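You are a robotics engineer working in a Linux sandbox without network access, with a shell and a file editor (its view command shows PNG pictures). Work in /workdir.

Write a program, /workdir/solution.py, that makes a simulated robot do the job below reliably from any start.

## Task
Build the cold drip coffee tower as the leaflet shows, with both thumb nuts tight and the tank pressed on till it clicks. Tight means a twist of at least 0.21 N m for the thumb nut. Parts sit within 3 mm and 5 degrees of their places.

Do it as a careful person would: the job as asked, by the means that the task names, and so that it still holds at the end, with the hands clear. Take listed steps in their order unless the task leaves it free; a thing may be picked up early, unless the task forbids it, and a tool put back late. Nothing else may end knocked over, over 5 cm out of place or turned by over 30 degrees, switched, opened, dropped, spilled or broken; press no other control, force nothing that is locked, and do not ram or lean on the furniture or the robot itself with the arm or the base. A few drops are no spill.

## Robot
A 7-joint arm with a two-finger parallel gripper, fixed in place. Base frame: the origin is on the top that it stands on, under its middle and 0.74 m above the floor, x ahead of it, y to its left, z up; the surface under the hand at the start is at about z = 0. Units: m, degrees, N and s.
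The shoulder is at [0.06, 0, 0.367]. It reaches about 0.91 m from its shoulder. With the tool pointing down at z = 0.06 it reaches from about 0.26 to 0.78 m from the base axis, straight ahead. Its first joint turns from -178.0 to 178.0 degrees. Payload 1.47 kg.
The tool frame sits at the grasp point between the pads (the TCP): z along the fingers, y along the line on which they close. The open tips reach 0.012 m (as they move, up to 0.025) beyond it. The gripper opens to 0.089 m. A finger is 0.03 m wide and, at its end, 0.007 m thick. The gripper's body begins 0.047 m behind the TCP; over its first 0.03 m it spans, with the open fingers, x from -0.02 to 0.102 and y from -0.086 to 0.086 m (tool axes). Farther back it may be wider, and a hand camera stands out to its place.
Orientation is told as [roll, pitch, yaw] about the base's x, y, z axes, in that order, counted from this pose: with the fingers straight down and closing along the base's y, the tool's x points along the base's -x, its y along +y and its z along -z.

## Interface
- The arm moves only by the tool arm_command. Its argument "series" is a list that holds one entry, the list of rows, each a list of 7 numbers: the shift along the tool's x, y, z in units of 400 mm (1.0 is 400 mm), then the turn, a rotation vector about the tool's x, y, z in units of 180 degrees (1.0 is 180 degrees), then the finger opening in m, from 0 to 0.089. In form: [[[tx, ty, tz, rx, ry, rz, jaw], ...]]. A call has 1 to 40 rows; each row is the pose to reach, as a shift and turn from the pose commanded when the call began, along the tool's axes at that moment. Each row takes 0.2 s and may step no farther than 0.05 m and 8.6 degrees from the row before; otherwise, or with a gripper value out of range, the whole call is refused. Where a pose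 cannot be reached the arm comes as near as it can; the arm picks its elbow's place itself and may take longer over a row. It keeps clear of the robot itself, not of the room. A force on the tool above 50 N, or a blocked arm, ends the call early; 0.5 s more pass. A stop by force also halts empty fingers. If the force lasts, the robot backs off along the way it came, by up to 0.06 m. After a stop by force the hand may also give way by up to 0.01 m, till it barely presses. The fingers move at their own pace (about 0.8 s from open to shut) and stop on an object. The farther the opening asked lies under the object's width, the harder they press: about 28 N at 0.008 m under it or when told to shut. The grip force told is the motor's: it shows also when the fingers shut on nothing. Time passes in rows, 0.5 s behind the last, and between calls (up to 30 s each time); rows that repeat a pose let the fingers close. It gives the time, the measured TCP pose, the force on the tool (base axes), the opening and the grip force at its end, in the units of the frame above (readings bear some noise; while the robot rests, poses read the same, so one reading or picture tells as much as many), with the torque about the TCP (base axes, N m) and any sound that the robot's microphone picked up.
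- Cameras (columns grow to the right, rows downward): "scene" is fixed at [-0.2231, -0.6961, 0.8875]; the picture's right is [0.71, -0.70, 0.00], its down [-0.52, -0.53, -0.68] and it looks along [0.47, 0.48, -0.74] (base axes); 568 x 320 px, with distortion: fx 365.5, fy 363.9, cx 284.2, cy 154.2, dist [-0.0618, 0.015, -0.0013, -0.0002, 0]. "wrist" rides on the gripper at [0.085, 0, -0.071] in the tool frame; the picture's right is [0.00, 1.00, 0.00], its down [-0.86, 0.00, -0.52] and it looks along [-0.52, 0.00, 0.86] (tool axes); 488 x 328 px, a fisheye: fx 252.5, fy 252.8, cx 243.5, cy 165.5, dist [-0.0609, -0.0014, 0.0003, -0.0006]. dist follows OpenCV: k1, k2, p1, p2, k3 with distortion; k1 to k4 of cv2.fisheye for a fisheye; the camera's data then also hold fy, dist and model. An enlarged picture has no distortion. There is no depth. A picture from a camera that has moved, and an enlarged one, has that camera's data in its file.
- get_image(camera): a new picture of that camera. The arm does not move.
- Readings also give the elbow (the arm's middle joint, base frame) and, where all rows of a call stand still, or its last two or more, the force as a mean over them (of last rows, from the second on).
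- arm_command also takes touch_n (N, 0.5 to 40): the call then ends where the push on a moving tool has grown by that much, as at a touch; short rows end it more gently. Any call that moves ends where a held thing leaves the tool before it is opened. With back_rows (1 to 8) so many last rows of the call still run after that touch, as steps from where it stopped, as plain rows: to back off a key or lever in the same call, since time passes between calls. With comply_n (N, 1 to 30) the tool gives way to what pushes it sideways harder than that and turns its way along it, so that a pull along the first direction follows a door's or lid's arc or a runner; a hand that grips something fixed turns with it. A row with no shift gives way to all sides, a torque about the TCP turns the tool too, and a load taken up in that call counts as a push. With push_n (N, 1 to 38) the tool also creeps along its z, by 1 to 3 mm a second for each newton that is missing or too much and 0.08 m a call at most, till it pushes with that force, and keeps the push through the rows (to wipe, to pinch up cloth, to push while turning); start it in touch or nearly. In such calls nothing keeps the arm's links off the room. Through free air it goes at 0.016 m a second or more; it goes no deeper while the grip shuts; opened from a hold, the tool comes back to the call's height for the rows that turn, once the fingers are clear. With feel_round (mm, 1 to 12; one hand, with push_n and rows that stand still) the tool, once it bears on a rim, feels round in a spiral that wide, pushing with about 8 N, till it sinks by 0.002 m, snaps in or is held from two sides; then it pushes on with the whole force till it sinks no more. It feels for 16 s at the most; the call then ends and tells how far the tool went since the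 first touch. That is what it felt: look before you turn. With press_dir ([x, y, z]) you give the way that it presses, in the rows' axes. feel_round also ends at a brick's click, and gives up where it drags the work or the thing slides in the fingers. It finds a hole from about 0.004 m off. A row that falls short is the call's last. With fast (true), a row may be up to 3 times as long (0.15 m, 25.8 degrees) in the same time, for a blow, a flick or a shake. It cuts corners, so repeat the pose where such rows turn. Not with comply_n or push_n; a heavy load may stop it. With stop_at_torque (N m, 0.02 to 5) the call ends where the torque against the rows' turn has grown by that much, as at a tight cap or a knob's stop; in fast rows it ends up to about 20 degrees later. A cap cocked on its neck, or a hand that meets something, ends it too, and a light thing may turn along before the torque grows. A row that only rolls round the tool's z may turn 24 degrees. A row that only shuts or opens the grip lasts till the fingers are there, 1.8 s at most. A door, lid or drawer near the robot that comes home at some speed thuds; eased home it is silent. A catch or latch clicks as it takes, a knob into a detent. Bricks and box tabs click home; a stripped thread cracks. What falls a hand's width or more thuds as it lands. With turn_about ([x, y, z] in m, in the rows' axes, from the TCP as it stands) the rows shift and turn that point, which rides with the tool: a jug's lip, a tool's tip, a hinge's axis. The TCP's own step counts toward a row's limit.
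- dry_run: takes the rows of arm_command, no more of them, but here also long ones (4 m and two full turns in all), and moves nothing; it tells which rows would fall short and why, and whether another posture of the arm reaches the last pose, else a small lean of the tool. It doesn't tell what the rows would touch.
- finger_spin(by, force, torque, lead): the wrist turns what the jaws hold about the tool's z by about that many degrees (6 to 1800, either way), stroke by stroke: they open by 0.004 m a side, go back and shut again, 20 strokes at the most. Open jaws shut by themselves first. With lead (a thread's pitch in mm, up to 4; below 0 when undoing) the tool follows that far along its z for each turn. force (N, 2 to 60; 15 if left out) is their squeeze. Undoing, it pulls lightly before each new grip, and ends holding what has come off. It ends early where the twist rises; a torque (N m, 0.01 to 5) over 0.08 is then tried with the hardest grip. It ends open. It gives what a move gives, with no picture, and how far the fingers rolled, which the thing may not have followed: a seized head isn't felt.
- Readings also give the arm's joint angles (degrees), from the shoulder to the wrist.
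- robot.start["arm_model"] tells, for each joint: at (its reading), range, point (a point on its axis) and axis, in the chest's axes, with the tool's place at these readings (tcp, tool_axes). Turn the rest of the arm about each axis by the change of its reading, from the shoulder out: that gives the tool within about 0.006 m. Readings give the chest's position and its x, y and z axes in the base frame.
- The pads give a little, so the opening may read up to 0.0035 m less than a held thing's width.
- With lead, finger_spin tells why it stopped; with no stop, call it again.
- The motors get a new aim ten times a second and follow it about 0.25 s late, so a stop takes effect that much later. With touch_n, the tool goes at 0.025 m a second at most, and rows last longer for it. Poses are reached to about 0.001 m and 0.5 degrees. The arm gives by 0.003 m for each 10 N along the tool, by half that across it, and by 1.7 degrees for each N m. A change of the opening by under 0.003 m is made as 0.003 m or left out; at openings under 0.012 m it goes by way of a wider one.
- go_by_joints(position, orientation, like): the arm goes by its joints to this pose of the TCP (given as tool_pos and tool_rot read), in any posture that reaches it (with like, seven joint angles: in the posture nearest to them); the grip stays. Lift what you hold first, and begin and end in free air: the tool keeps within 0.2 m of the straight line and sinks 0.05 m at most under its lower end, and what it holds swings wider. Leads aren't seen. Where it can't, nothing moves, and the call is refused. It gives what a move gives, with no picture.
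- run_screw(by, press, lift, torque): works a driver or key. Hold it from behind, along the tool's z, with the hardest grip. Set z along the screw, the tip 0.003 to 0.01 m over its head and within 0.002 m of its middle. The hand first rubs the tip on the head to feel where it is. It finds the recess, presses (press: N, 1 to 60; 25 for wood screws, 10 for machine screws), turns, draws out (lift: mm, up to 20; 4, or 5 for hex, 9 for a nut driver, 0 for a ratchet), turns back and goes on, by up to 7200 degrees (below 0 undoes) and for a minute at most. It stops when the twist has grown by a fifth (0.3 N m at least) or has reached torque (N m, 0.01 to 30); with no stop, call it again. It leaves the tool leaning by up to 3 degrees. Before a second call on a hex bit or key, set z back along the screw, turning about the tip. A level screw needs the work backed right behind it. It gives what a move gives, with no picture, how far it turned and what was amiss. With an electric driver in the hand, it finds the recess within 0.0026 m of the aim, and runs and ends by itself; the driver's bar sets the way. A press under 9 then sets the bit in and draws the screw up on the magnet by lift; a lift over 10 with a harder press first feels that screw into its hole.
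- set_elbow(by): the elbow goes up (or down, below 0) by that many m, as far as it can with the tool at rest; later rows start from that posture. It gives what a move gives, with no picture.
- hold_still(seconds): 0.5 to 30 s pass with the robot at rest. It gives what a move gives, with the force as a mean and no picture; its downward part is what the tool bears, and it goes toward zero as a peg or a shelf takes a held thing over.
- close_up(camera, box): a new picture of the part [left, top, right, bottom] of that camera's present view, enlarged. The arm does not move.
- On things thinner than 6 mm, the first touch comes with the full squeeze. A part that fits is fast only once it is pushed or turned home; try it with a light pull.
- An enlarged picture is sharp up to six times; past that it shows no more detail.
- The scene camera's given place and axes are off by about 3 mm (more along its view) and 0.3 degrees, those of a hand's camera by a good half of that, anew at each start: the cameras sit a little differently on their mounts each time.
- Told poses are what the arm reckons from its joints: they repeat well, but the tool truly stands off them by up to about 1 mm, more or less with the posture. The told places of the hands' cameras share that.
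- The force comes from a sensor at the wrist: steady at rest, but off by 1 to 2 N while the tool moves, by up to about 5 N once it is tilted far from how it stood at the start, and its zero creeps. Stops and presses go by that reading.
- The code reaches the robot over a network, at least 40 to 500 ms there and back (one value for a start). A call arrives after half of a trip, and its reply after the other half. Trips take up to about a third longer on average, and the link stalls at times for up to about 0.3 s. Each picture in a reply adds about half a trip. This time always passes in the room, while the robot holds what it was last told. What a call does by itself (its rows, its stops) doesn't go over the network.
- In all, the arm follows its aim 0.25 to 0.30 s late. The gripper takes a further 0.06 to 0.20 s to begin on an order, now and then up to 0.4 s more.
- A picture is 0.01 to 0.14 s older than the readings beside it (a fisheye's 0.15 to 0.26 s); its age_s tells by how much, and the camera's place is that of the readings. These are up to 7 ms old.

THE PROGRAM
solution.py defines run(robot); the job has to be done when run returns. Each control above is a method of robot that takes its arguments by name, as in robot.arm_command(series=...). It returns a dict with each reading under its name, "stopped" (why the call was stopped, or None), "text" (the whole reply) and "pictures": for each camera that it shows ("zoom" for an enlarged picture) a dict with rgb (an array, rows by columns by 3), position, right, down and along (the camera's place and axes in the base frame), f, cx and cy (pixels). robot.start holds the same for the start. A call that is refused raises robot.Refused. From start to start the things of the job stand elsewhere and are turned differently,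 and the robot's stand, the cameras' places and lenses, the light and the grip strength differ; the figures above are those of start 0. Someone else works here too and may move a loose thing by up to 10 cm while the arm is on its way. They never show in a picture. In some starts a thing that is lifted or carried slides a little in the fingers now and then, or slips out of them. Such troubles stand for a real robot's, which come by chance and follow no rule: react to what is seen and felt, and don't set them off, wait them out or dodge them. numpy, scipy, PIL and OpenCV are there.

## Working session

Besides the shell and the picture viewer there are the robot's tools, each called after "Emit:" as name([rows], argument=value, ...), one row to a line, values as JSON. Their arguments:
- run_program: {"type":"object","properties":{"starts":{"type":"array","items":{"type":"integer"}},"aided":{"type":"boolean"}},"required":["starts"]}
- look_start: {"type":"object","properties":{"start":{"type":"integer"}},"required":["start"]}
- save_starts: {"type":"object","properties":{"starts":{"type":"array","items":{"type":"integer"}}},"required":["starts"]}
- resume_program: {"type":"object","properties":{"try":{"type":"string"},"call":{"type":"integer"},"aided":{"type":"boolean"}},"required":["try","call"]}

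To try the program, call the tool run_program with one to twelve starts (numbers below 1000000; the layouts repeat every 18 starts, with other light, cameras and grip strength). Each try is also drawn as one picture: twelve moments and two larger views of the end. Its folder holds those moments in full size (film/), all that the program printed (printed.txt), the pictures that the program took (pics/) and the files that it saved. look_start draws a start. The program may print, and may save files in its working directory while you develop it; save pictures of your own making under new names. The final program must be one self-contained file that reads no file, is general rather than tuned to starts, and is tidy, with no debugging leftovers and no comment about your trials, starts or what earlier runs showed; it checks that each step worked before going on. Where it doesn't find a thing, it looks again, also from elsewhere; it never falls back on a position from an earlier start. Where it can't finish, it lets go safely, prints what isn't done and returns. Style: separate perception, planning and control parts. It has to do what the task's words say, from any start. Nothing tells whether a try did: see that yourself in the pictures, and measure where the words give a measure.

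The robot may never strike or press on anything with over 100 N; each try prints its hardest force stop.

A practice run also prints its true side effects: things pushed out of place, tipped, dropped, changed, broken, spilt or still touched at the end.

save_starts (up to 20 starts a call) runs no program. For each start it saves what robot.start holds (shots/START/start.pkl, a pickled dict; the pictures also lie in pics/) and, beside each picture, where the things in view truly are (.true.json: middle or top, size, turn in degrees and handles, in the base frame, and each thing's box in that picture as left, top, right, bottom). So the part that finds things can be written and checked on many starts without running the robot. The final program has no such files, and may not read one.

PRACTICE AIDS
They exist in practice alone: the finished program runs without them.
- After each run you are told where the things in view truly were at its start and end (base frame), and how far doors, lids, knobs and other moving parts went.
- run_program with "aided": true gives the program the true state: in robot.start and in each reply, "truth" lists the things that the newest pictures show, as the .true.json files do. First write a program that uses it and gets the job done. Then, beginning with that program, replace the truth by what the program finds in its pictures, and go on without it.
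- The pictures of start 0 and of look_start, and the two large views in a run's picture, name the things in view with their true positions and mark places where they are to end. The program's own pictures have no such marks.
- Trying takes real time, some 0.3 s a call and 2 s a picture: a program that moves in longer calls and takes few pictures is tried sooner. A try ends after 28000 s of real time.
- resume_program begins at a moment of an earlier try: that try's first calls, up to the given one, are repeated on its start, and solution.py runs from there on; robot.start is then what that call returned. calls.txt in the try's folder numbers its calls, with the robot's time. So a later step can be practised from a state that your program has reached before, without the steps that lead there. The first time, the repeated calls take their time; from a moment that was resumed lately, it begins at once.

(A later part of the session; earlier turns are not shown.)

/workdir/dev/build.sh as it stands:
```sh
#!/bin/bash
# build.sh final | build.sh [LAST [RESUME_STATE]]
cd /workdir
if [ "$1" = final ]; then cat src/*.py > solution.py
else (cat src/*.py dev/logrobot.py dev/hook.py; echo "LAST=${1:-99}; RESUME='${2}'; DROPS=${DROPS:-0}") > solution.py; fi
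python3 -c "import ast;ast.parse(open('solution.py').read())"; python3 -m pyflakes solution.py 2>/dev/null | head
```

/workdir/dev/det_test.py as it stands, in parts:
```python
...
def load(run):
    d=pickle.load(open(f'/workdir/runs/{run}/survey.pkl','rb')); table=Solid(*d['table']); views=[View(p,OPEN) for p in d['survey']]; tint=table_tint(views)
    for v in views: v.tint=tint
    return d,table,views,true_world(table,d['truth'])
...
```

Emit:
run_program(starts=[108,109,110,111,113,115,117,119,121,122,123,124], aided=true)

```text
start 108: the program crashed; ended at 0 s after 0 calls; force stops 0; side effects: none; picture: runs/022_start108/film.png
truly, at the start (base frame, m): drip tower base middle [0.288, -0.136, 0.122], turned 6.0 degrees; long sleeve middle [0.433, 0.217, 0.063], turned -90.0 degrees; short sleeve middle [0.226, 0.234, 0.038], turned 131.0 degrees; rod collar middle [0.31, 0.28, 0.004], turned 12.0 degrees; long sleeve middle [0.433, 0.147, 0.063], turned -90.0 degrees; short sleeve middle [0.326, 0.072, 0.038], turned -84.0 degrees; rod collar middle [0.39, 0.209, 0.014], turned 26.0 degrees; wide hole shelf middle [0.174, 0.05, 0.025], turned -96.0 degrees; small hole shelf middle [0.261, 0.041, 0.025], turned -96.0 degrees; small carafe middle [0.261, -0.36, 0.037], turned 158.0 degrees; grounds cup middle [0.306, -0.65, 0.033], turned -175.0 degrees; stem filter middle [0.263, -0.515, 0.038], turned 104.0 degrees; drip valve middle [0.155, -0.29, 0.02], turned -180.0 degrees; tank lid middle [0.106, -0.38, 0.015], turned 102.0 degrees; thumb nut middle [0.523, 0.137, 0.008], turned -123.0 degrees; thumb nut middle [0.344, -0.026, 0.009], turned -122.0 degrees
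truly, at the end (base frame, m): drip tower base middle [0.288, -0.136, 0.122], turned 6.0 degrees; long sleeve middle [0.433, 0.217, 0.063], turned -90.0 degrees; short sleeve middle [0.226, 0.234, 0.038], turned 131.0 degrees; rod collar middle [0.31, 0.28, 0.004], turned 12.0 degrees; long sleeve middle [0.433, 0.147, 0.063], turned -90.0 degrees; short sleeve middle [0.326, 0.072, 0.038], turned -84.0 degrees; rod collar middle [0.39, 0.209, 0.014], turned 26.0 degrees; wide hole shelf middle [0.174, 0.05, 0.025], turned -96.0 degrees; small hole shelf middle [0.261, 0.041, 0.025], turned -96.0 degrees; small carafe middle [0.261, -0.36, 0.037], turned 158.0 degrees; grounds cup middle [0.306, -0.65, 0.033], turned -175.0 degrees; stem filter middle [0.263, -0.515, 0.038], turned 104.0 degrees; drip valve middle [0.155, -0.29, 0.02], turned -180.0 degrees; tank lid middle [0.106, -0.38, 0.015], turned 102.0 degrees; thumb nut middle [0.523, 0.137, 0.008], turned -123.0 degrees; thumb nut middle [0.344, -0.026, 0.009], turned -122.0 degrees
Traceback (most recent call last):
  File "solution.py", line 2414, in run
    _R=_Log(robot); _install(); _START=robot.start
                    ~~~~~~~~^^
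  File "solution.py", line 2402, in _install
    import zlib; rng=np.random.default_rng(zlib.crc32(repr(_START['joint angles']).encode()+_START['pictures']['wrist']['rgb'].tobytes()))
                                                           ^^^^^^
NameError: name '_START' is not defined

start 109: the program crashed; ended at 0 s after 0 calls; force stops 0; side effects: none; picture: runs/022_start109/film.png
truly, at the start (base frame, m): drip tower base middle [0.268, -0.253, 0.122], turned -88.0 degrees; long sleeve middle [0.418, 0.098, 0.063], turned -90.0 degrees; short sleeve middle [0.497, 0.067, 0.038], turned -150.0 degrees; rod collar middle [0.384, 0.19, 0.004], turned 113.0 degrees; long sleeve middle [0.417, 0.028, 0.063], turned -90.0 degrees; short sleeve middle [0.403, -0.016, 0.048], turned -65.0 degrees; rod collar middle [0.546, -0.075, 0.004], turned -88.0 degrees; wide hole shelf middle [0.183, 0.011, 0.025], turned -97.0 degrees; small hole shelf middle [0.27, 0.0, 0.025], turned -97.0 degrees; small carafe middle [0.033, -0.344, 0.037], turned 152.0 degrees; grounds cup middle [0.405, -0.412, 0.033], turned 94.0 degrees; stem filter middle [0.216, -0.513, 0.038], turned 172.0 degrees; drip valve middle [0.217, -0.619, 0.02], turned 151.0 degrees; tank lid middle [0.278, -0.716, 0.015], turned -158.0 degrees; thumb nut middle [0.418, -0.319, 0.008], turned -134.0 degrees; thumb nut middle [0.37, 0.102, 0.018], turned 132.0 degrees
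truly, at the end (base frame, m): drip tower base middle [0.268, -0.253, 0.122], turned -88.0 degrees; long sleeve middle [0.418, 0.098, 0.063], turned -90.0 degrees; short sleeve middle [0.497, 0.067, 0.038], turned -150.0 degrees; rod collar middle [0.384, 0.19, 0.004], turned 113.0 degrees; long sleeve middle [0.417, 0.028, 0.063], turned -90.0 degrees; short sleeve middle [0.403, -0.016, 0.048], turned -65.0 degrees; rod collar middle [0.546, -0.075, 0.004], turned -88.0 degrees; wide hole shelf middle [0.183, 0.011, 0.025], turned -97.0 degrees; small hole shelf middle [0.27, 0.0, 0.025], turned -97.0 degrees; small carafe middle [0.033, -0.344, 0.037], turned 152.0 degrees; grounds cup middle [0.405, -0.412, 0.033], turned 94.0 degrees; stem filter middle [0.216, -0.513, 0.038], turned 172.0 degrees; drip valve middle [0.217, -0.619, 0.02], turned 151.0 degrees; tank lid middle [0.278, -0.716, 0.015], turned -158.0 degrees; thumb nut middle [0.418, -0.319, 0.008], turned -134.0 degrees; thumb nut middle [0.37, 0.102, 0.018], turned 132.0 degrees
Traceback (most recent call last):
  File "solution.py", line 2414, in run
    _R=_Log(robot); _install(); _START=robot.start
                    ~~~~~~~~^^
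  File "solution.py", line 2402, in _install
    import zlib; rng=np.random.default_rng(zlib.crc32(repr(_START['joint angles']).encode()+_START['pictures']['wrist']['rgb'].tobytes()))
                                                           ^^^^^^
NameError: name '_START' is not defined

start 110: the program crashed; ended at 0 s after 0 calls; force stops 0; side effects: none; picture: runs/022_start110/film.png
truly, at the start (base frame, m): drip tower base middle [0.276, -0.115, 0.122], turned -128.0 degrees; long sleeve middle [0.672, 0.059, 0.063], turned -135.0 degrees; short sleeve middle [0.601, 0.059, 0.048], turned 78.0 degrees; rod collar middle [0.559, 0.125, 0.004], turned -97.0 degrees; long sleeve middle [0.622, 0.01, 0.063], turned -135.0 degrees; short sleeve middle [0.589, -0.123, 0.01], turned -136.0 degrees; rod collar middle [0.496, 0.268, 0.004], turned -65.0 degrees; wide hole shelf middle [0.332, 0.139, 0.025], turned -115.0 degrees; small hole shelf middle [0.412, 0.102, 0.025], turned -115.0 degrees; small carafe middle [0.15, -0.502, 0.037], turned 49.0 degrees; grounds cup middle [0.395, -0.182, 0.033], turned 84.0 degrees; stem filter middle [-0.104, -0.351, 0.038], turned 149.0 degrees; drip valve middle [0.059, -0.269, 0.02], turned 91.0 degrees; tank lid middle [0.083, -0.36, 0.015], turned 75.0 degrees; thumb nut middle [0.718, -0.085, 0.008], turned -27.0 degrees; thumb nut middle [0.654, 0.167, 0.008], turned 171.0 degrees
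truly, at the end (base frame, m): drip tower base middle [0.276, -0.115, 0.122], turned -128.0 degrees; long sleeve middle [0.672, 0.059, 0.063], turned -135.0 degrees; short sleeve middle [0.601, 0.059, 0.048], turned 78.0 degrees; rod collar middle [0.559, 0.125, 0.004], turned -97.0 degrees; long sleeve middle [0.622, 0.01, 0.063], turned -135.0 degrees; short sleeve middle [0.589, -0.123, 0.01], turned -136.0 degrees; rod collar middle [0.496, 0.268, 0.004], turned -65.0 degrees; wide hole shelf middle [0.332, 0.139, 0.025], turned -115.0 degrees; small hole shelf middle [0.412, 0.102, 0.025], turned -115.0 degrees; small carafe middle [0.15, -0.502, 0.037], turned 49.0 degrees; grounds cup middle [0.395, -0.182, 0.033], turned 84.0 degrees; stem filter middle [-0.104, -0.351, 0.038], turned 149.0 degrees; drip valve middle [0.059, -0.269, 0.02], turned 91.0 degrees; tank lid middle [0.083, -0.36, 0.015], turned 75.0 degrees; thumb nut middle [0.718, -0.085, 0.008], turned -27.0 degrees; thumb nut middle [0.654, 0.167, 0.008], turned 171.0 degrees
Traceback (most recent call last):
  File "solution.py", line 2414, in run
    _R=_Log(robot); _install(); _START=robot.start
                    ~~~~~~~~^^
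  File "solution.py", line 2402, in _install
    import zlib; rng=np.random.default_rng(zlib.crc32(repr(_START['joint angles']).encode()+_START['pictures']['wrist']['rgb'].tobytes()))
                                                           ^^^^^^
NameError: name '_START' is not defined

start 111: the program crashed; ended at 0 s after 0 calls; force stops 0; side effects: none; picture: runs/022_start111/film.png
truly, at the start (base frame, m): drip tower base middle [0.298, -0.111, 0.122], turned -84.0 degrees; long sleeve middle [0.433, 0.317, 0.063], turned -90.0 degrees; short sleeve middle [0.455, 0.062, 0.038], turned -85.0 degrees; rod collar middle [0.514, 0.179, 0.004], turned 65.0 degrees; long sleeve middle [0.433, 0.247, 0.063], turned -90.0 degrees; short sleeve middle [0.266, 0.344, 0.038], turned 34.0 degrees; rod collar middle [0.31, 0.211, 0.004], turned 65.0 degrees; wide hole shelf middle [0.158, 0.182, 0.025], turned -92.0 degrees; small hole shelf middle [0.246, 0.178, 0.025], turned -92.0 degrees; small carafe middle [0.176, -0.195, 0.037], turned 19.0 degrees; grounds cup middle [0.007, -0.384, 0.033], turned -12.0 degrees; stem filter middle [0.082, -0.297, 0.038], turned -139.0 degrees; drip valve middle [0.42, -0.108, 0.02], turned -25.0 degrees; tank lid middle [0.381, -0.375, 0.015], turned 138.0 degrees; thumb nut middle [0.404, 0.023, 0.008], turned -85.0 degrees; water tank middle [0.288, -0.321, 0.028], turned 83.0 degrees
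truly, at the end (base frame, m): drip tower base middle [0.298, -0.111, 0.122], turned -84.0 degrees; long sleeve middle [0.433, 0.317, 0.063], turned -90.0 degrees; short sleeve middle [0.455, 0.062, 0.038], turned -85.0 degrees; rod collar middle [0.514, 0.179, 0.004], turned 65.0 degrees; long sleeve middle [0.433, 0.247, 0.063], turned -90.0 degrees; short sleeve middle [0.266, 0.344, 0.038], turned 34.0 degrees; rod collar middle [0.31, 0.211, 0.004], turned 65.0 degrees; wide hole shelf middle [0.158, 0.182, 0.025], turned -92.0 degrees; small hole shelf middle [0.246, 0.178, 0.025], turned -92.0 degrees; small carafe middle [0.176, -0.195, 0.037], turned 19.0 degrees; grounds cup middle [0.007, -0.384, 0.033], turned -12.0 degrees; stem filter middle [0.082, -0.297, 0.038], turned -139.0 degrees; drip valve middle [0.42, -0.108, 0.02], turned -25.0 degrees; tank lid middle [0.381, -0.375, 0.015], turned 138.0 degrees; thumb nut middle [0.404, 0.023, 0.008], turned -85.0 degrees; water tank middle [0.288, -0.321, 0.028], turned 83.0 degrees
Traceback (most recent call last):
  File "solution.py", line 2414, in run
    _R=_Log(robot); _install(); _START=robot.start
                    ~~~~~~~~^^
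  File "solution.py", line 2402, in _install
    import zlib; rng=np.random.default_rng(zlib.crc32(repr(_START['joint angles']).encode()+_START['pictures']['wrist']['rgb'].tobytes()))
                                                           ^^^^^^
NameError: name '_START' is not defined

start 113: the program crashed; ended at 0 s after 0 calls; force stops 0; side effects: none; picture: runs/022_start113/film.png
truly, at the start (base frame, m): drip tower base middle [0.27, -0.159, 0.122], turned -104.0 degrees; long sleeve middle [0.419, 0.279, 0.063], turned -88.0 degrees; short sleeve middle [0.347, -0.007, 0.038], turned -119.0 degrees; rod collar middle [0.433, 0.355, 0.004], turned -101.0 degrees; long sleeve middle [0.422, 0.209, 0.063], turned -88.0 degrees; short sleeve middle [0.626, 0.169, 0.038], turned 79.0 degrees; rod collar middle [0.363, 0.292, 0.014], turned -48.0 degrees; wide hole shelf middle [0.17, 0.092, 0.025], turned -75.0 degrees; small hole shelf middle [0.255, 0.115, 0.025], turned -75.0 degrees; small carafe middle [0.42, -0.273, 0.037], turned -174.0 degrees; grounds cup middle [0.09, -0.247, 0.033], turned 4.0 degrees; stem filter middle [0.061, -0.419, 0.038], turned -17.0 degrees; drip valve middle [0.319, -0.35, 0.02], turned -82.0 degrees; tank lid middle [0.259, -0.572, 0.015], turned -156.0 degrees; thumb nut middle [0.407, -0.007, 0.008], turned -65.0 degrees; thumb nut middle [0.203, 0.279, 0.008], turned -171.0 degrees
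truly, at the end (base frame, m): drip tower base middle [0.27, -0.159, 0.122], turned -104.0 degrees; long sleeve middle [0.419, 0.279, 0.063], turned -88.0 degrees; short sleeve middle [0.347, -0.007, 0.038], turned -119.0 degrees; rod collar middle [0.433, 0.355, 0.004], turned -101.0 degrees; long sleeve middle [0.422, 0.209, 0.063], turned -88.0 degrees; short sleeve middle [0.626, 0.169, 0.038], turned 79.0 degrees; rod collar middle [0.363, 0.292, 0.014], turned -48.0 degrees; wide hole shelf middle [0.17, 0.092, 0.025], turned -75.0 degrees; small hole shelf middle [0.255, 0.115, 0.025], turned -75.0 degrees; small carafe middle [0.42, -0.273, 0.037], turned -174.0 degrees; grounds cup middle [0.09, -0.247, 0.033], turned 4.0 degrees; stem filter middle [0.061, -0.419, 0.038], turned -17.0 degrees; drip valve middle [0.319, -0.35, 0.02], turned -82.0 degrees; tank lid middle [0.259, -0.572, 0.015], turned -156.0 degrees; thumb nut middle [0.407, -0.007, 0.008], turned -65.0 degrees; thumb nut middle [0.203, 0.279, 0.008], turned -171.0 degrees
Traceback (most recent call last):
  File "solution.py", line 2414, in run
    _R=_Log(robot); _install(); _START=robot.start
                    ~~~~~~~~^^
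  File "solution.py", line 2402, in _install
    import zlib; rng=np.random.default_rng(zlib.crc32(repr(_START['joint angles']).encode()+_START['pictures']['wrist']['rgb'].tobytes()))
                                                           ^^^^^^
NameError: name '_START' is not defined

start 115: the program crashed; ended at 0 s after 0 calls; force stops 0; side effects: none; picture: runs/022_start115/film.png
truly, at the start (base frame, m): drip tower base middle [0.413, -0.117, 0.122], turned 24.0 degrees; long sleeve middle [0.742, 0.13, 0.063], turned -135.0 degrees; short sleeve middle [0.684, -0.056, 0.038], turned 151.0 degrees; rod collar middle [0.55, 0.181, 0.004], turned -121.0 degrees; long sleeve middle [0.693, 0.08, 0.063], turned -135.0 degrees; short sleeve middle [0.542, 0.045, 0.048], turned 65.0 degrees; rod collar middle [0.844, 0.072, 0.004], turned 172.0 degrees; wide hole shelf middle [0.325, 0.184, 0.025], turned -119.0 degrees; small hole shelf middle [0.402, 0.142, 0.025], turned -119.0 degrees; small carafe middle [0.067, -0.192, 0.037], turned 155.0 degrees; grounds cup middle [0.224, 0.003, 0.033], turned 143.0 degrees; stem filter middle [0.169, 0.107, 0.038], turned -57.0 degrees; drip valve middle [0.001, -0.281, 0.02], turned -179.0 degrees; tank lid middle [0.187, -0.263, 0.015], turned -165.0 degrees; thumb nut middle [0.721, -0.016, 0.008], turned 154.0 degrees; thumb nut middle [0.672, 0.138, 0.018], turned -14.0 degrees
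truly, at the end (base frame, m): drip tower base middle [0.413, -0.117, 0.122], turned 24.0 degrees; long sleeve middle [0.742, 0.13, 0.063], turned -135.0 degrees; short sleeve middle [0.684, -0.056, 0.038], turned 151.0 degrees; rod collar middle [0.55, 0.181, 0.004], turned -121.0 degrees; long sleeve middle [0.693, 0.08, 0.063], turned -135.0 degrees; short sleeve middle [0.542, 0.045, 0.048], turned 65.0 degrees; rod collar middle [0.844, 0.072, 0.004], turned 172.0 degrees; wide hole shelf middle [0.325, 0.184, 0.025], turned -119.0 degrees; small hole shelf middle [0.402, 0.142, 0.025], turned -119.0 degrees; small carafe middle [0.067, -0.192, 0.037], turned 155.0 degrees; grounds cup middle [0.224, 0.003, 0.033], turned 143.0 degrees; stem filter middle [0.169, 0.107, 0.038], turned -57.0 degrees; drip valve middle [0.001, -0.281, 0.02], turned -179.0 degrees; tank lid middle [0.187, -0.263, 0.015], turned -165.0 degrees; thumb nut middle [0.721, -0.016, 0.008], turned 154.0 degrees; thumb nut middle [0.672, 0.138, 0.018], turned -14.0 degrees
Traceback (most recent call last):
  File "solution.py", line 2414, in run
    _R=_Log(robot); _install(); _START=robot.start
                    ~~~~~~~~^^
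  File "solution.py", line 2402, in _install
    import zlib; rng=np.random.default_rng(zlib.crc32(repr(_START['joint angles']).encode()+_START['pictures']['wrist']['rgb'].tobytes()))
                                                           ^^^^^^
NameError: name '_START' is not defined

start 117: the program crashed; ended at 0 s after 0 calls; force stops 0; side effects: none; picture: runs/022_start117/film.png
truly, at the start (base frame, m): drip tower base middle [0.257, -0.187, 0.122], turned 132.0 degrees; long sleeve middle [0.633, 0.01, 0.063], turned -132.0 degrees; short sleeve middle [0.403, -0.136, 0.038], turned -7.0 degrees; rod collar middle [0.634, 0.086, 0.004], turned 118.0 degrees; long sleeve middle [0.586, -0.042, 0.063], turned -132.0 degrees; short sleeve middle [0.782, 0.019, 0.038], turned 171.0 degrees; rod collar middle [0.628, -0.142, 0.004], turned -96.0 degrees; wide hole shelf middle [0.32, 0.164, 0.025], turned -168.0 degrees; small hole shelf middle [0.338, 0.078, 0.025], turned -168.0 degrees; small carafe middle [0.095, -0.262, 0.037], turned -79.0 degrees; grounds cup middle [0.021, -0.521, 0.033], turned -77.0 degrees; stem filter middle [0.108, -0.458, 0.038], turned 67.0 degrees; drip valve middle [0.354, -0.086, 0.02], turned -175.0 degrees; tank lid middle [-0.121, -0.24, 0.015], turned 55.0 degrees; thumb nut middle [0.592, 0.206, 0.008], turned 163.0 degrees; thumb nut middle [0.421, -0.198, 0.008], turned -167.0 degrees
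truly, at the end (base frame, m): drip tower base middle [0.257, -0.187, 0.122], turned 132.0 degrees; long sleeve middle [0.633, 0.01, 0.063], turned -132.0 degrees; short sleeve middle [0.403, -0.136, 0.038], turned -7.0 degrees; rod collar middle [0.634, 0.086, 0.004], turned 118.0 degrees; long sleeve middle [0.586, -0.042, 0.063], turned -132.0 degrees; short sleeve middle [0.782, 0.019, 0.038], turned 171.0 degrees; rod collar middle [0.628, -0.142, 0.004], turned -96.0 degrees; wide hole shelf middle [0.32, 0.164, 0.025], turned -168.0 degrees; small hole shelf middle [0.338, 0.078, 0.025], turned -168.0 degrees; small carafe middle [0.095, -0.262, 0.037], turned -79.0 degrees; grounds cup middle [0.021, -0.521, 0.033], turned -77.0 degrees; stem filter middle [0.108, -0.458, 0.038], turned 67.0 degrees; drip valve middle [0.354, -0.086, 0.02], turned -175.0 degrees; tank lid middle [-0.121, -0.24, 0.015], turned 55.0 degrees; thumb nut middle [0.592, 0.206, 0.008], turned 163.0 degrees; thumb nut middle [0.421, -0.198, 0.008], turned -167.0 degrees
Traceback (most recent call last):
  File "solution.py", line 2414, in run
    _R=_Log(robot); _install(); _START=robot.start
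                    ~~~~~~~~^^
  File "solution.py", line 2402, in _install
    import zlib; rng=np.random.default_rng(zlib.crc32(repr(_START['joint angles']).encode()+_START['pictures']['wrist']['rgb'].tobytes()))
                                                           ^^^^^^
NameError: name '_START' is not defined

start 119: the program crashed; ended at 0 s after 0 calls; force stops 0; side effects: none; picture: runs/022_start119/film.png
truly, at the start (base frame, m): drip tower base middle [0.14, -0.231, 0.122], turned 138.0 degrees; long sleeve middle [0.601, -0.011, 0.063], turned -135.0 degrees; short sleeve middle [0.324, -0.112, 0.038], turned -26.0 degrees; rod collar middle [0.64, -0.17, 0.004], turned -167.0 degrees; long sleeve middle [0.552, -0.061, 0.063], turned -135.0 degrees; short sleeve middle [0.542, 0.12, 0.038], turned 90.0 degrees; rod collar middle [0.483, 0.131, 0.004], turned 48.0 degrees; wide hole shelf middle [0.327, 0.118, 0.025], turned -163.0 degrees; small hole shelf middle [0.352, 0.034, 0.025], turned -163.0 degrees; small carafe middle [0.15, -0.607, 0.037], turned 70.0 degrees; grounds cup middle [-0.124, -0.525, 0.033], turned 38.0 degrees; stem filter middle [-0.017, -0.361, 0.038], turned -56.0 degrees; drip valve middle [0.098, -0.405, 0.02], turned 138.0 degrees; tank lid middle [0.0, -0.537, 0.015], turned 121.0 degrees; thumb nut middle [0.559, -0.149, 0.008], turned -73.0 degrees; thumb nut middle [0.491, -0.134, 0.018], turned 87.0 degrees
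truly, at the end (base frame, m): drip tower base middle [0.14, -0.231, 0.122], turned 138.0 degrees; long sleeve middle [0.601, -0.011, 0.063], turned -135.0 degrees; short sleeve middle [0.324, -0.112, 0.038], turned -26.0 degrees; rod collar middle [0.64, -0.17, 0.004], turned -167.0 degrees; long sleeve middle [0.552, -0.061, 0.063], turned -135.0 degrees; short sleeve middle [0.542, 0.12, 0.038], turned 90.0 degrees; rod collar middle [0.483, 0.131, 0.004], turned 48.0 degrees; wide hole shelf middle [0.327, 0.118, 0.025], turned -163.0 degrees; small hole shelf middle [0.352, 0.034, 0.025], turned -163.0 degrees; small carafe middle [0.15, -0.607, 0.037], turned 70.0 degrees; grounds cup middle [-0.124, -0.525, 0.033], turned 38.0 degrees; stem filter middle [-0.017, -0.361, 0.038], turned -56.0 degrees; drip valve middle [0.098, -0.405, 0.02], turned 138.0 degrees; tank lid middle [0.0, -0.537, 0.015], turned 121.0 degrees; thumb nut middle [0.559, -0.149, 0.008], turned -73.0 degrees; thumb nut middle [0.491, -0.134, 0.018], turned 87.0 degrees
Traceback (most recent call last):
  File "solution.py", line 2414, in run
    _R=_Log(robot); _install(); _START=robot.start
                    ~~~~~~~~^^
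  File "solution.py", line 2402, in _install
    import zlib; rng=np.random.default_rng(zlib.crc32(repr(_START['joint angles']).encode()+_START['pictures']['wrist']['rgb'].tobytes()))
                                                           ^^^^^^
NameError: name '_START' is not defined

start 121: the program crashed; ended at 0 s after 0 calls; force stops 0; side effects: none; picture: runs/022_start121/film.png
truly, at the start (base frame, m): drip tower base middle [0.26, -0.065, 0.122], turned -101.0 degrees; long sleeve middle [0.433, 0.317, 0.063], turned -90.0 degrees; short sleeve middle [0.129, 0.3, 0.038], turned -69.0 degrees; rod collar middle [0.189, 0.304, 0.004], turned -157.0 degrees; long sleeve middle [0.433, 0.247, 0.063], turned -90.0 degrees; short sleeve middle [0.414, 0.382, 0.038], turned 12.0 degrees; rod collar middle [0.551, 0.175, 0.004], turned 65.0 degrees; wide hole shelf middle [0.164, 0.168, 0.025], turned -86.0 degrees; small hole shelf middle [0.252, 0.175, 0.025], turned -86.0 degrees; small carafe middle [0.381, -0.12, 0.037], turned 85.0 degrees; grounds cup middle [0.216, -0.331, 0.033], turned 170.0 degrees; stem filter middle [0.447, -0.367, 0.038], turned -66.0 degrees; drip valve middle [0.062, -0.357, 0.02], turned 34.0 degrees; tank lid middle [0.394, -0.275, 0.015], turned -46.0 degrees; thumb nut middle [0.375, -0.038, 0.008], turned 148.0 degrees; thumb nut middle [0.442, 0.007, 0.008], turned -119.0 degrees
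truly, at the end (base frame, m): drip tower base middle [0.26, -0.065, 0.122], turned -101.0 degrees; long sleeve middle [0.433, 0.317, 0.063], turned -90.0 degrees; short sleeve middle [0.129, 0.3, 0.038], turned -69.0 degrees; rod collar middle [0.189, 0.304, 0.004], turned -157.0 degrees; long sleeve middle [0.433, 0.247, 0.063], turned -90.0 degrees; short sleeve middle [0.414, 0.382, 0.038], turned 12.0 degrees; rod collar middle [0.551, 0.175, 0.004], turned 65.0 degrees; wide hole shelf middle [0.164, 0.168, 0.025], turned -86.0 degrees; small hole shelf middle [0.252, 0.175, 0.025], turned -86.0 degrees; small carafe middle [0.381, -0.12, 0.037], turned 85.0 degrees; grounds cup middle [0.216, -0.331, 0.033], turned 170.0 degrees; stem filter middle [0.447, -0.367, 0.038], turned -66.0 degrees; drip valve middle [0.062, -0.357, 0.02], turned 34.0 degrees; tank lid middle [0.394, -0.275, 0.015], turned -46.0 degrees; thumb nut middle [0.375, -0.038, 0.008], turned 148.0 degrees; thumb nut middle [0.442, 0.007, 0.008], turned -119.0 degrees
Traceback (most recent call last):
  File "solution.py", line 2414, in run
    _R=_Log(robot); _install(); _START=robot.start
                    ~~~~~~~~^^
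  File "solution.py", line 2402, in _install
    import zlib; rng=np.random.default_rng(zlib.crc32(repr(_START['joint angles']).encode()+_START['pictures']['wrist']['rgb'].tobytes()))
                                                           ^^^^^^
NameError: name '_START' is not defined

start 122: the program crashed; ended at 0 s after 0 calls; force stops 0; side effects: none; picture: runs/022_start122/film.png
truly, at the start (base frame, m): drip tower base middle [0.215, -0.161, 0.122], turned -130.0 degrees; long sleeve middle [0.604, 0.014, 0.063], turned -141.0 degrees; short sleeve middle [0.686, -0.098, 0.038], turned -159.0 degrees; rod collar middle [0.626, 0.177, 0.004], turned 111.0 degrees; long sleeve middle [0.549, -0.03, 0.063], turned -141.0 degrees; short sleeve middle [0.598, -0.16, 0.038], turned -47.0 degrees; rod collar middle [0.438, 0.199, 0.004], turned -110.0 degrees; wide hole shelf middle [0.304, 0.115, 0.025], turned -164.0 degrees; small hole shelf middle [0.327, 0.03, 0.025], turned -164.0 degrees; small carafe middle [0.111, -0.457, 0.037], turned -139.0 degrees; grounds cup middle [-0.151, -0.271, 0.033], turned 120.0 degrees; stem filter middle [-0.061, -0.362, 0.038], turned -34.0 degrees; drip valve middle [0.207, -0.318, 0.02], turned -100.0 degrees; tank lid middle [-0.07, -0.551, 0.015], turned 50.0 degrees; thumb nut middle [0.346, -0.232, 0.008], turned -140.0 degrees; thumb nut middle [0.368, -0.165, 0.008], turned -144.0 degrees
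truly, at the end (base frame, m): drip tower base middle [0.215, -0.161, 0.122], turned -130.0 degrees; long sleeve middle [0.604, 0.014, 0.063], turned -141.0 degrees; short sleeve middle [0.686, -0.098, 0.038], turned -159.0 degrees; rod collar middle [0.626, 0.177, 0.004], turned 111.0 degrees; long sleeve middle [0.549, -0.03, 0.063], turned -141.0 degrees; short sleeve middle [0.598, -0.16, 0.038], turned -47.0 degrees; rod collar middle [0.438, 0.199, 0.004], turned -110.0 degrees; wide hole shelf middle [0.304, 0.115, 0.025], turned -164.0 degrees; small hole shelf middle [0.327, 0.03, 0.025], turned -164.0 degrees; small carafe middle [0.111, -0.457, 0.037], turned -139.0 degrees; grounds cup middle [-0.151, -0.271, 0.033], turned 120.0 degrees; stem filter middle [-0.061, -0.362, 0.038], turned -34.0 degrees; drip valve middle [0.207, -0.318, 0.02], turned -100.0 degrees; tank lid middle [-0.07, -0.551, 0.015], turned 50.0 degrees; thumb nut middle [0.346, -0.232, 0.008], turned -140.0 degrees; thumb nut middle [0.368, -0.165, 0.008], turned -144.0 degrees
Traceback (most recent call last):
  File "solution.py", line 2414, in run
    _R=_Log(robot); _install(); _START=robot.start
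                    ~~~~~~~~^^
  File "solution.py", line 2402, in _install
    import zlib; rng=np.random.default_rng(zlib.crc32(repr(_START['joint angles']).encode()+_START['pictures']['wrist']['rgb'].tobytes()))
                                                           ^^^^^^
NameError: name '_START' is not defined

start 123: the program crashed; ended at 0 s after 0 calls; force stops 0; side effects: none; picture: runs/022_start123/film.png
truly, at the start (base frame, m): drip tower base middle [0.278, -0.089, 0.122], turned -99.0 degrees; long sleeve middle [0.433, 0.317, 0.063], turned -90.0 degrees; short sleeve middle [0.444, 0.066, 0.038], turned 96.0 degrees; rod collar middle [0.233, 0.377, 0.004], turned -32.0 degrees; long sleeve middle [0.433, 0.247, 0.063], turned -90.0 degrees; short sleeve middle [0.214, 0.328, 0.038], turned -22.0 degrees; rod collar middle [0.424, -0.104, 0.004], turned -129.0 degrees; wide hole shelf middle [0.18, 0.141, 0.025], turned -84.0 degrees; small hole shelf middle [0.268, 0.151, 0.025], turned -84.0 degrees; small carafe middle [0.428, -0.426, 0.037], turned -74.0 degrees; grounds cup middle [0.133, -0.486, 0.033], turned -93.0 degrees; stem filter middle [0.139, -0.271, 0.038], turned 56.0 degrees; drip valve middle [0.309, -0.384, 0.02], turned -104.0 degrees; tank lid middle [0.224, -0.425, 0.015], turned -140.0 degrees; thumb nut middle [0.356, 0.064, 0.008], turned -165.0 degrees; thumb nut middle [0.365, 0.253, 0.018], turned 170.0 degrees
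truly, at the end (base frame, m): drip tower base middle [0.278, -0.089, 0.122], turned -99.0 degrees; long sleeve middle [0.433, 0.317, 0.063], turned -90.0 degrees; short sleeve middle [0.444, 0.066, 0.038], turned 96.0 degrees; rod collar middle [0.233, 0.377, 0.004], turned -32.0 degrees; long sleeve middle [0.433, 0.247, 0.063], turned -90.0 degrees; short sleeve middle [0.214, 0.328, 0.038], turned -22.0 degrees; rod collar middle [0.424, -0.104, 0.004], turned -129.0 degrees; wide hole shelf middle [0.18, 0.141, 0.025], turned -84.0 degrees; small hole shelf middle [0.268, 0.151, 0.025], turned -84.0 degrees; small carafe middle [0.428, -0.426, 0.037], turned -74.0 degrees; grounds cup middle [0.133, -0.486, 0.033], turned -93.0 degrees; stem filter middle [0.139, -0.271, 0.038], turned 56.0 degrees; drip valve middle [0.309, -0.384, 0.02], turned -104.0 degrees; tank lid middle [0.224, -0.425, 0.015], turned -140.0 degrees; thumb nut middle [0.356, 0.064, 0.008], turned -165.0 degrees; thumb nut middle [0.365, 0.253, 0.018], turned 170.0 degrees
Traceback (most recent call last):
  File "solution.py", line 2414, in run
    _R=_Log(robot); _install(); _START=robot.start
                    ~~~~~~~~^^
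  File "solution.py", line 2402, in _install
    import zlib; rng=np.random.default_rng(zlib.crc32(repr(_START['joint angles']).encode()+_START['pictures']['wrist']['rgb'].tobytes()))
                                                           ^^^^^^
NameError: name '_START' is not defined

start 124: the program crashed; ended at 0 s after 0 calls; force stops 0; side effects: none; picture: runs/022_start124/film.png
truly, at the start (base frame, m): drip tower base middle [0.343, 0.17, 0.122], turned 5.0 degrees; long sleeve middle [0.427, 0.589, 0.063], turned -92.0 degrees; short sleeve middle [0.286, 0.386, 0.01], turned 84.0 degrees; rod collar middle [0.492, 0.647, 0.004], turned 143.0 degrees; long sleeve middle [0.425, 0.519, 0.063], turned -92.0 degrees; short sleeve middle [0.467, 0.463, 0.038], turned -120.0 degrees; rod collar middle [0.199, 0.498, 0.004], turned 155.0 degrees; wide hole shelf middle [0.077, 0.364, 0.025], turned -113.0 degrees; small hole shelf middle [0.158, 0.33, 0.025], turned -113.0 degrees; small carafe middle [0.187, 0.103, 0.037], turned 22.0 degrees; grounds cup middle [0.389, 0.046, 0.033], turned -160.0 degrees; stem filter middle [0.2, -0.237, 0.038], turned -117.0 degrees; drip valve middle [0.416, 0.315, 0.02], turned 102.0 degrees; tank lid middle [0.419, -0.195, 0.015], turned 61.0 degrees; thumb nut middle [0.332, 0.596, 0.013], turned -71.0 degrees; thumb nut middle [0.518, 0.482, 0.008], turned 96.0 degrees
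truly, at the end (base frame, m): drip tower base middle [0.343, 0.17, 0.122], turned 5.0 degrees; long sleeve middle [0.427, 0.589, 0.063], turned -92.0 degrees; short sleeve middle [0.286, 0.386, 0.01], turned 84.0 degrees; rod collar middle [0.492, 0.647, 0.004], turned 143.0 degrees; long sleeve middle [0.425, 0.519, 0.063], turned -92.0 degrees; short sleeve middle [0.467, 0.463, 0.038], turned -120.0 degrees; rod collar middle [0.199, 0.498, 0.004], turned 155.0 degrees; wide hole shelf middle [0.077, 0.364, 0.025], turned -113.0 degrees; small hole shelf middle [0.158, 0.33, 0.025], turned -113.0 degrees; small carafe middle [0.187, 0.103, 0.037], turned 22.0 degrees; grounds cup middle [0.389, 0.046, 0.033], turned -160.0 degrees; stem filter middle [0.2, -0.237, 0.038], turned -117.0 degrees; drip valve middle [0.416, 0.315, 0.02], turned 102.0 degrees; tank lid middle [0.419, -0.195, 0.015], turned 61.0 degrees; thumb nut middle [0.332, 0.596, 0.013], turned -71.0 degrees; thumb nut middle [0.518, 0.482, 0.008], turned 96.0 degrees
Traceback (most recent call last):
  File "solution.py", line 2414, in run
    _R=_Log(robot); _install(); _START=robot.start
                    ~~~~~~~~^^
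  File "solution.py", line 2402, in _install
    import zlib; rng=np.random.default_rng(zlib.crc32(repr(_START['joint angles']).encode()+_START['pictures']['wrist']['rgb'].tobytes()))
                                                           ^^^^^^
NameError: name '_START' is not defined
```

```bash
cd /workdir; export OMP_NUM_THREADS=1 OPENBLAS_NUM_THREADS=1; sed -i 's/_R=_Log(robot); _install(); _START=robot.start/_R=_Log(robot); _START=robot.start; _install()/' dev/hook.py
cat > dev/smoke.py <<'E'
# runs solution.py with a fake robot up to its first call
import sys,os,pickle,runpy,glob,tempfile
class R:
    class Refused(Exception): pass
    start=pickle.load(open(sorted(glob.glob('/workdir/shots/*/start.pkl'))[0],'rb'))
    def __getattr__(s,n):
        def f(**k): print('smoke ok: first call',n); os._exit(0)
        return f
os.chdir(tempfile.mkdtemp()); sys.stdout.reconfigure(line_buffering=True); runpy.run_path('/workdir/solution.py')['run'](R())
E
echo 'python3 dev/smoke.py' >> dev/build.sh; DROPS=3 dev/build.sh; rm -rf runs/022_*
```

```text
smoke ok: first call arm_command
```

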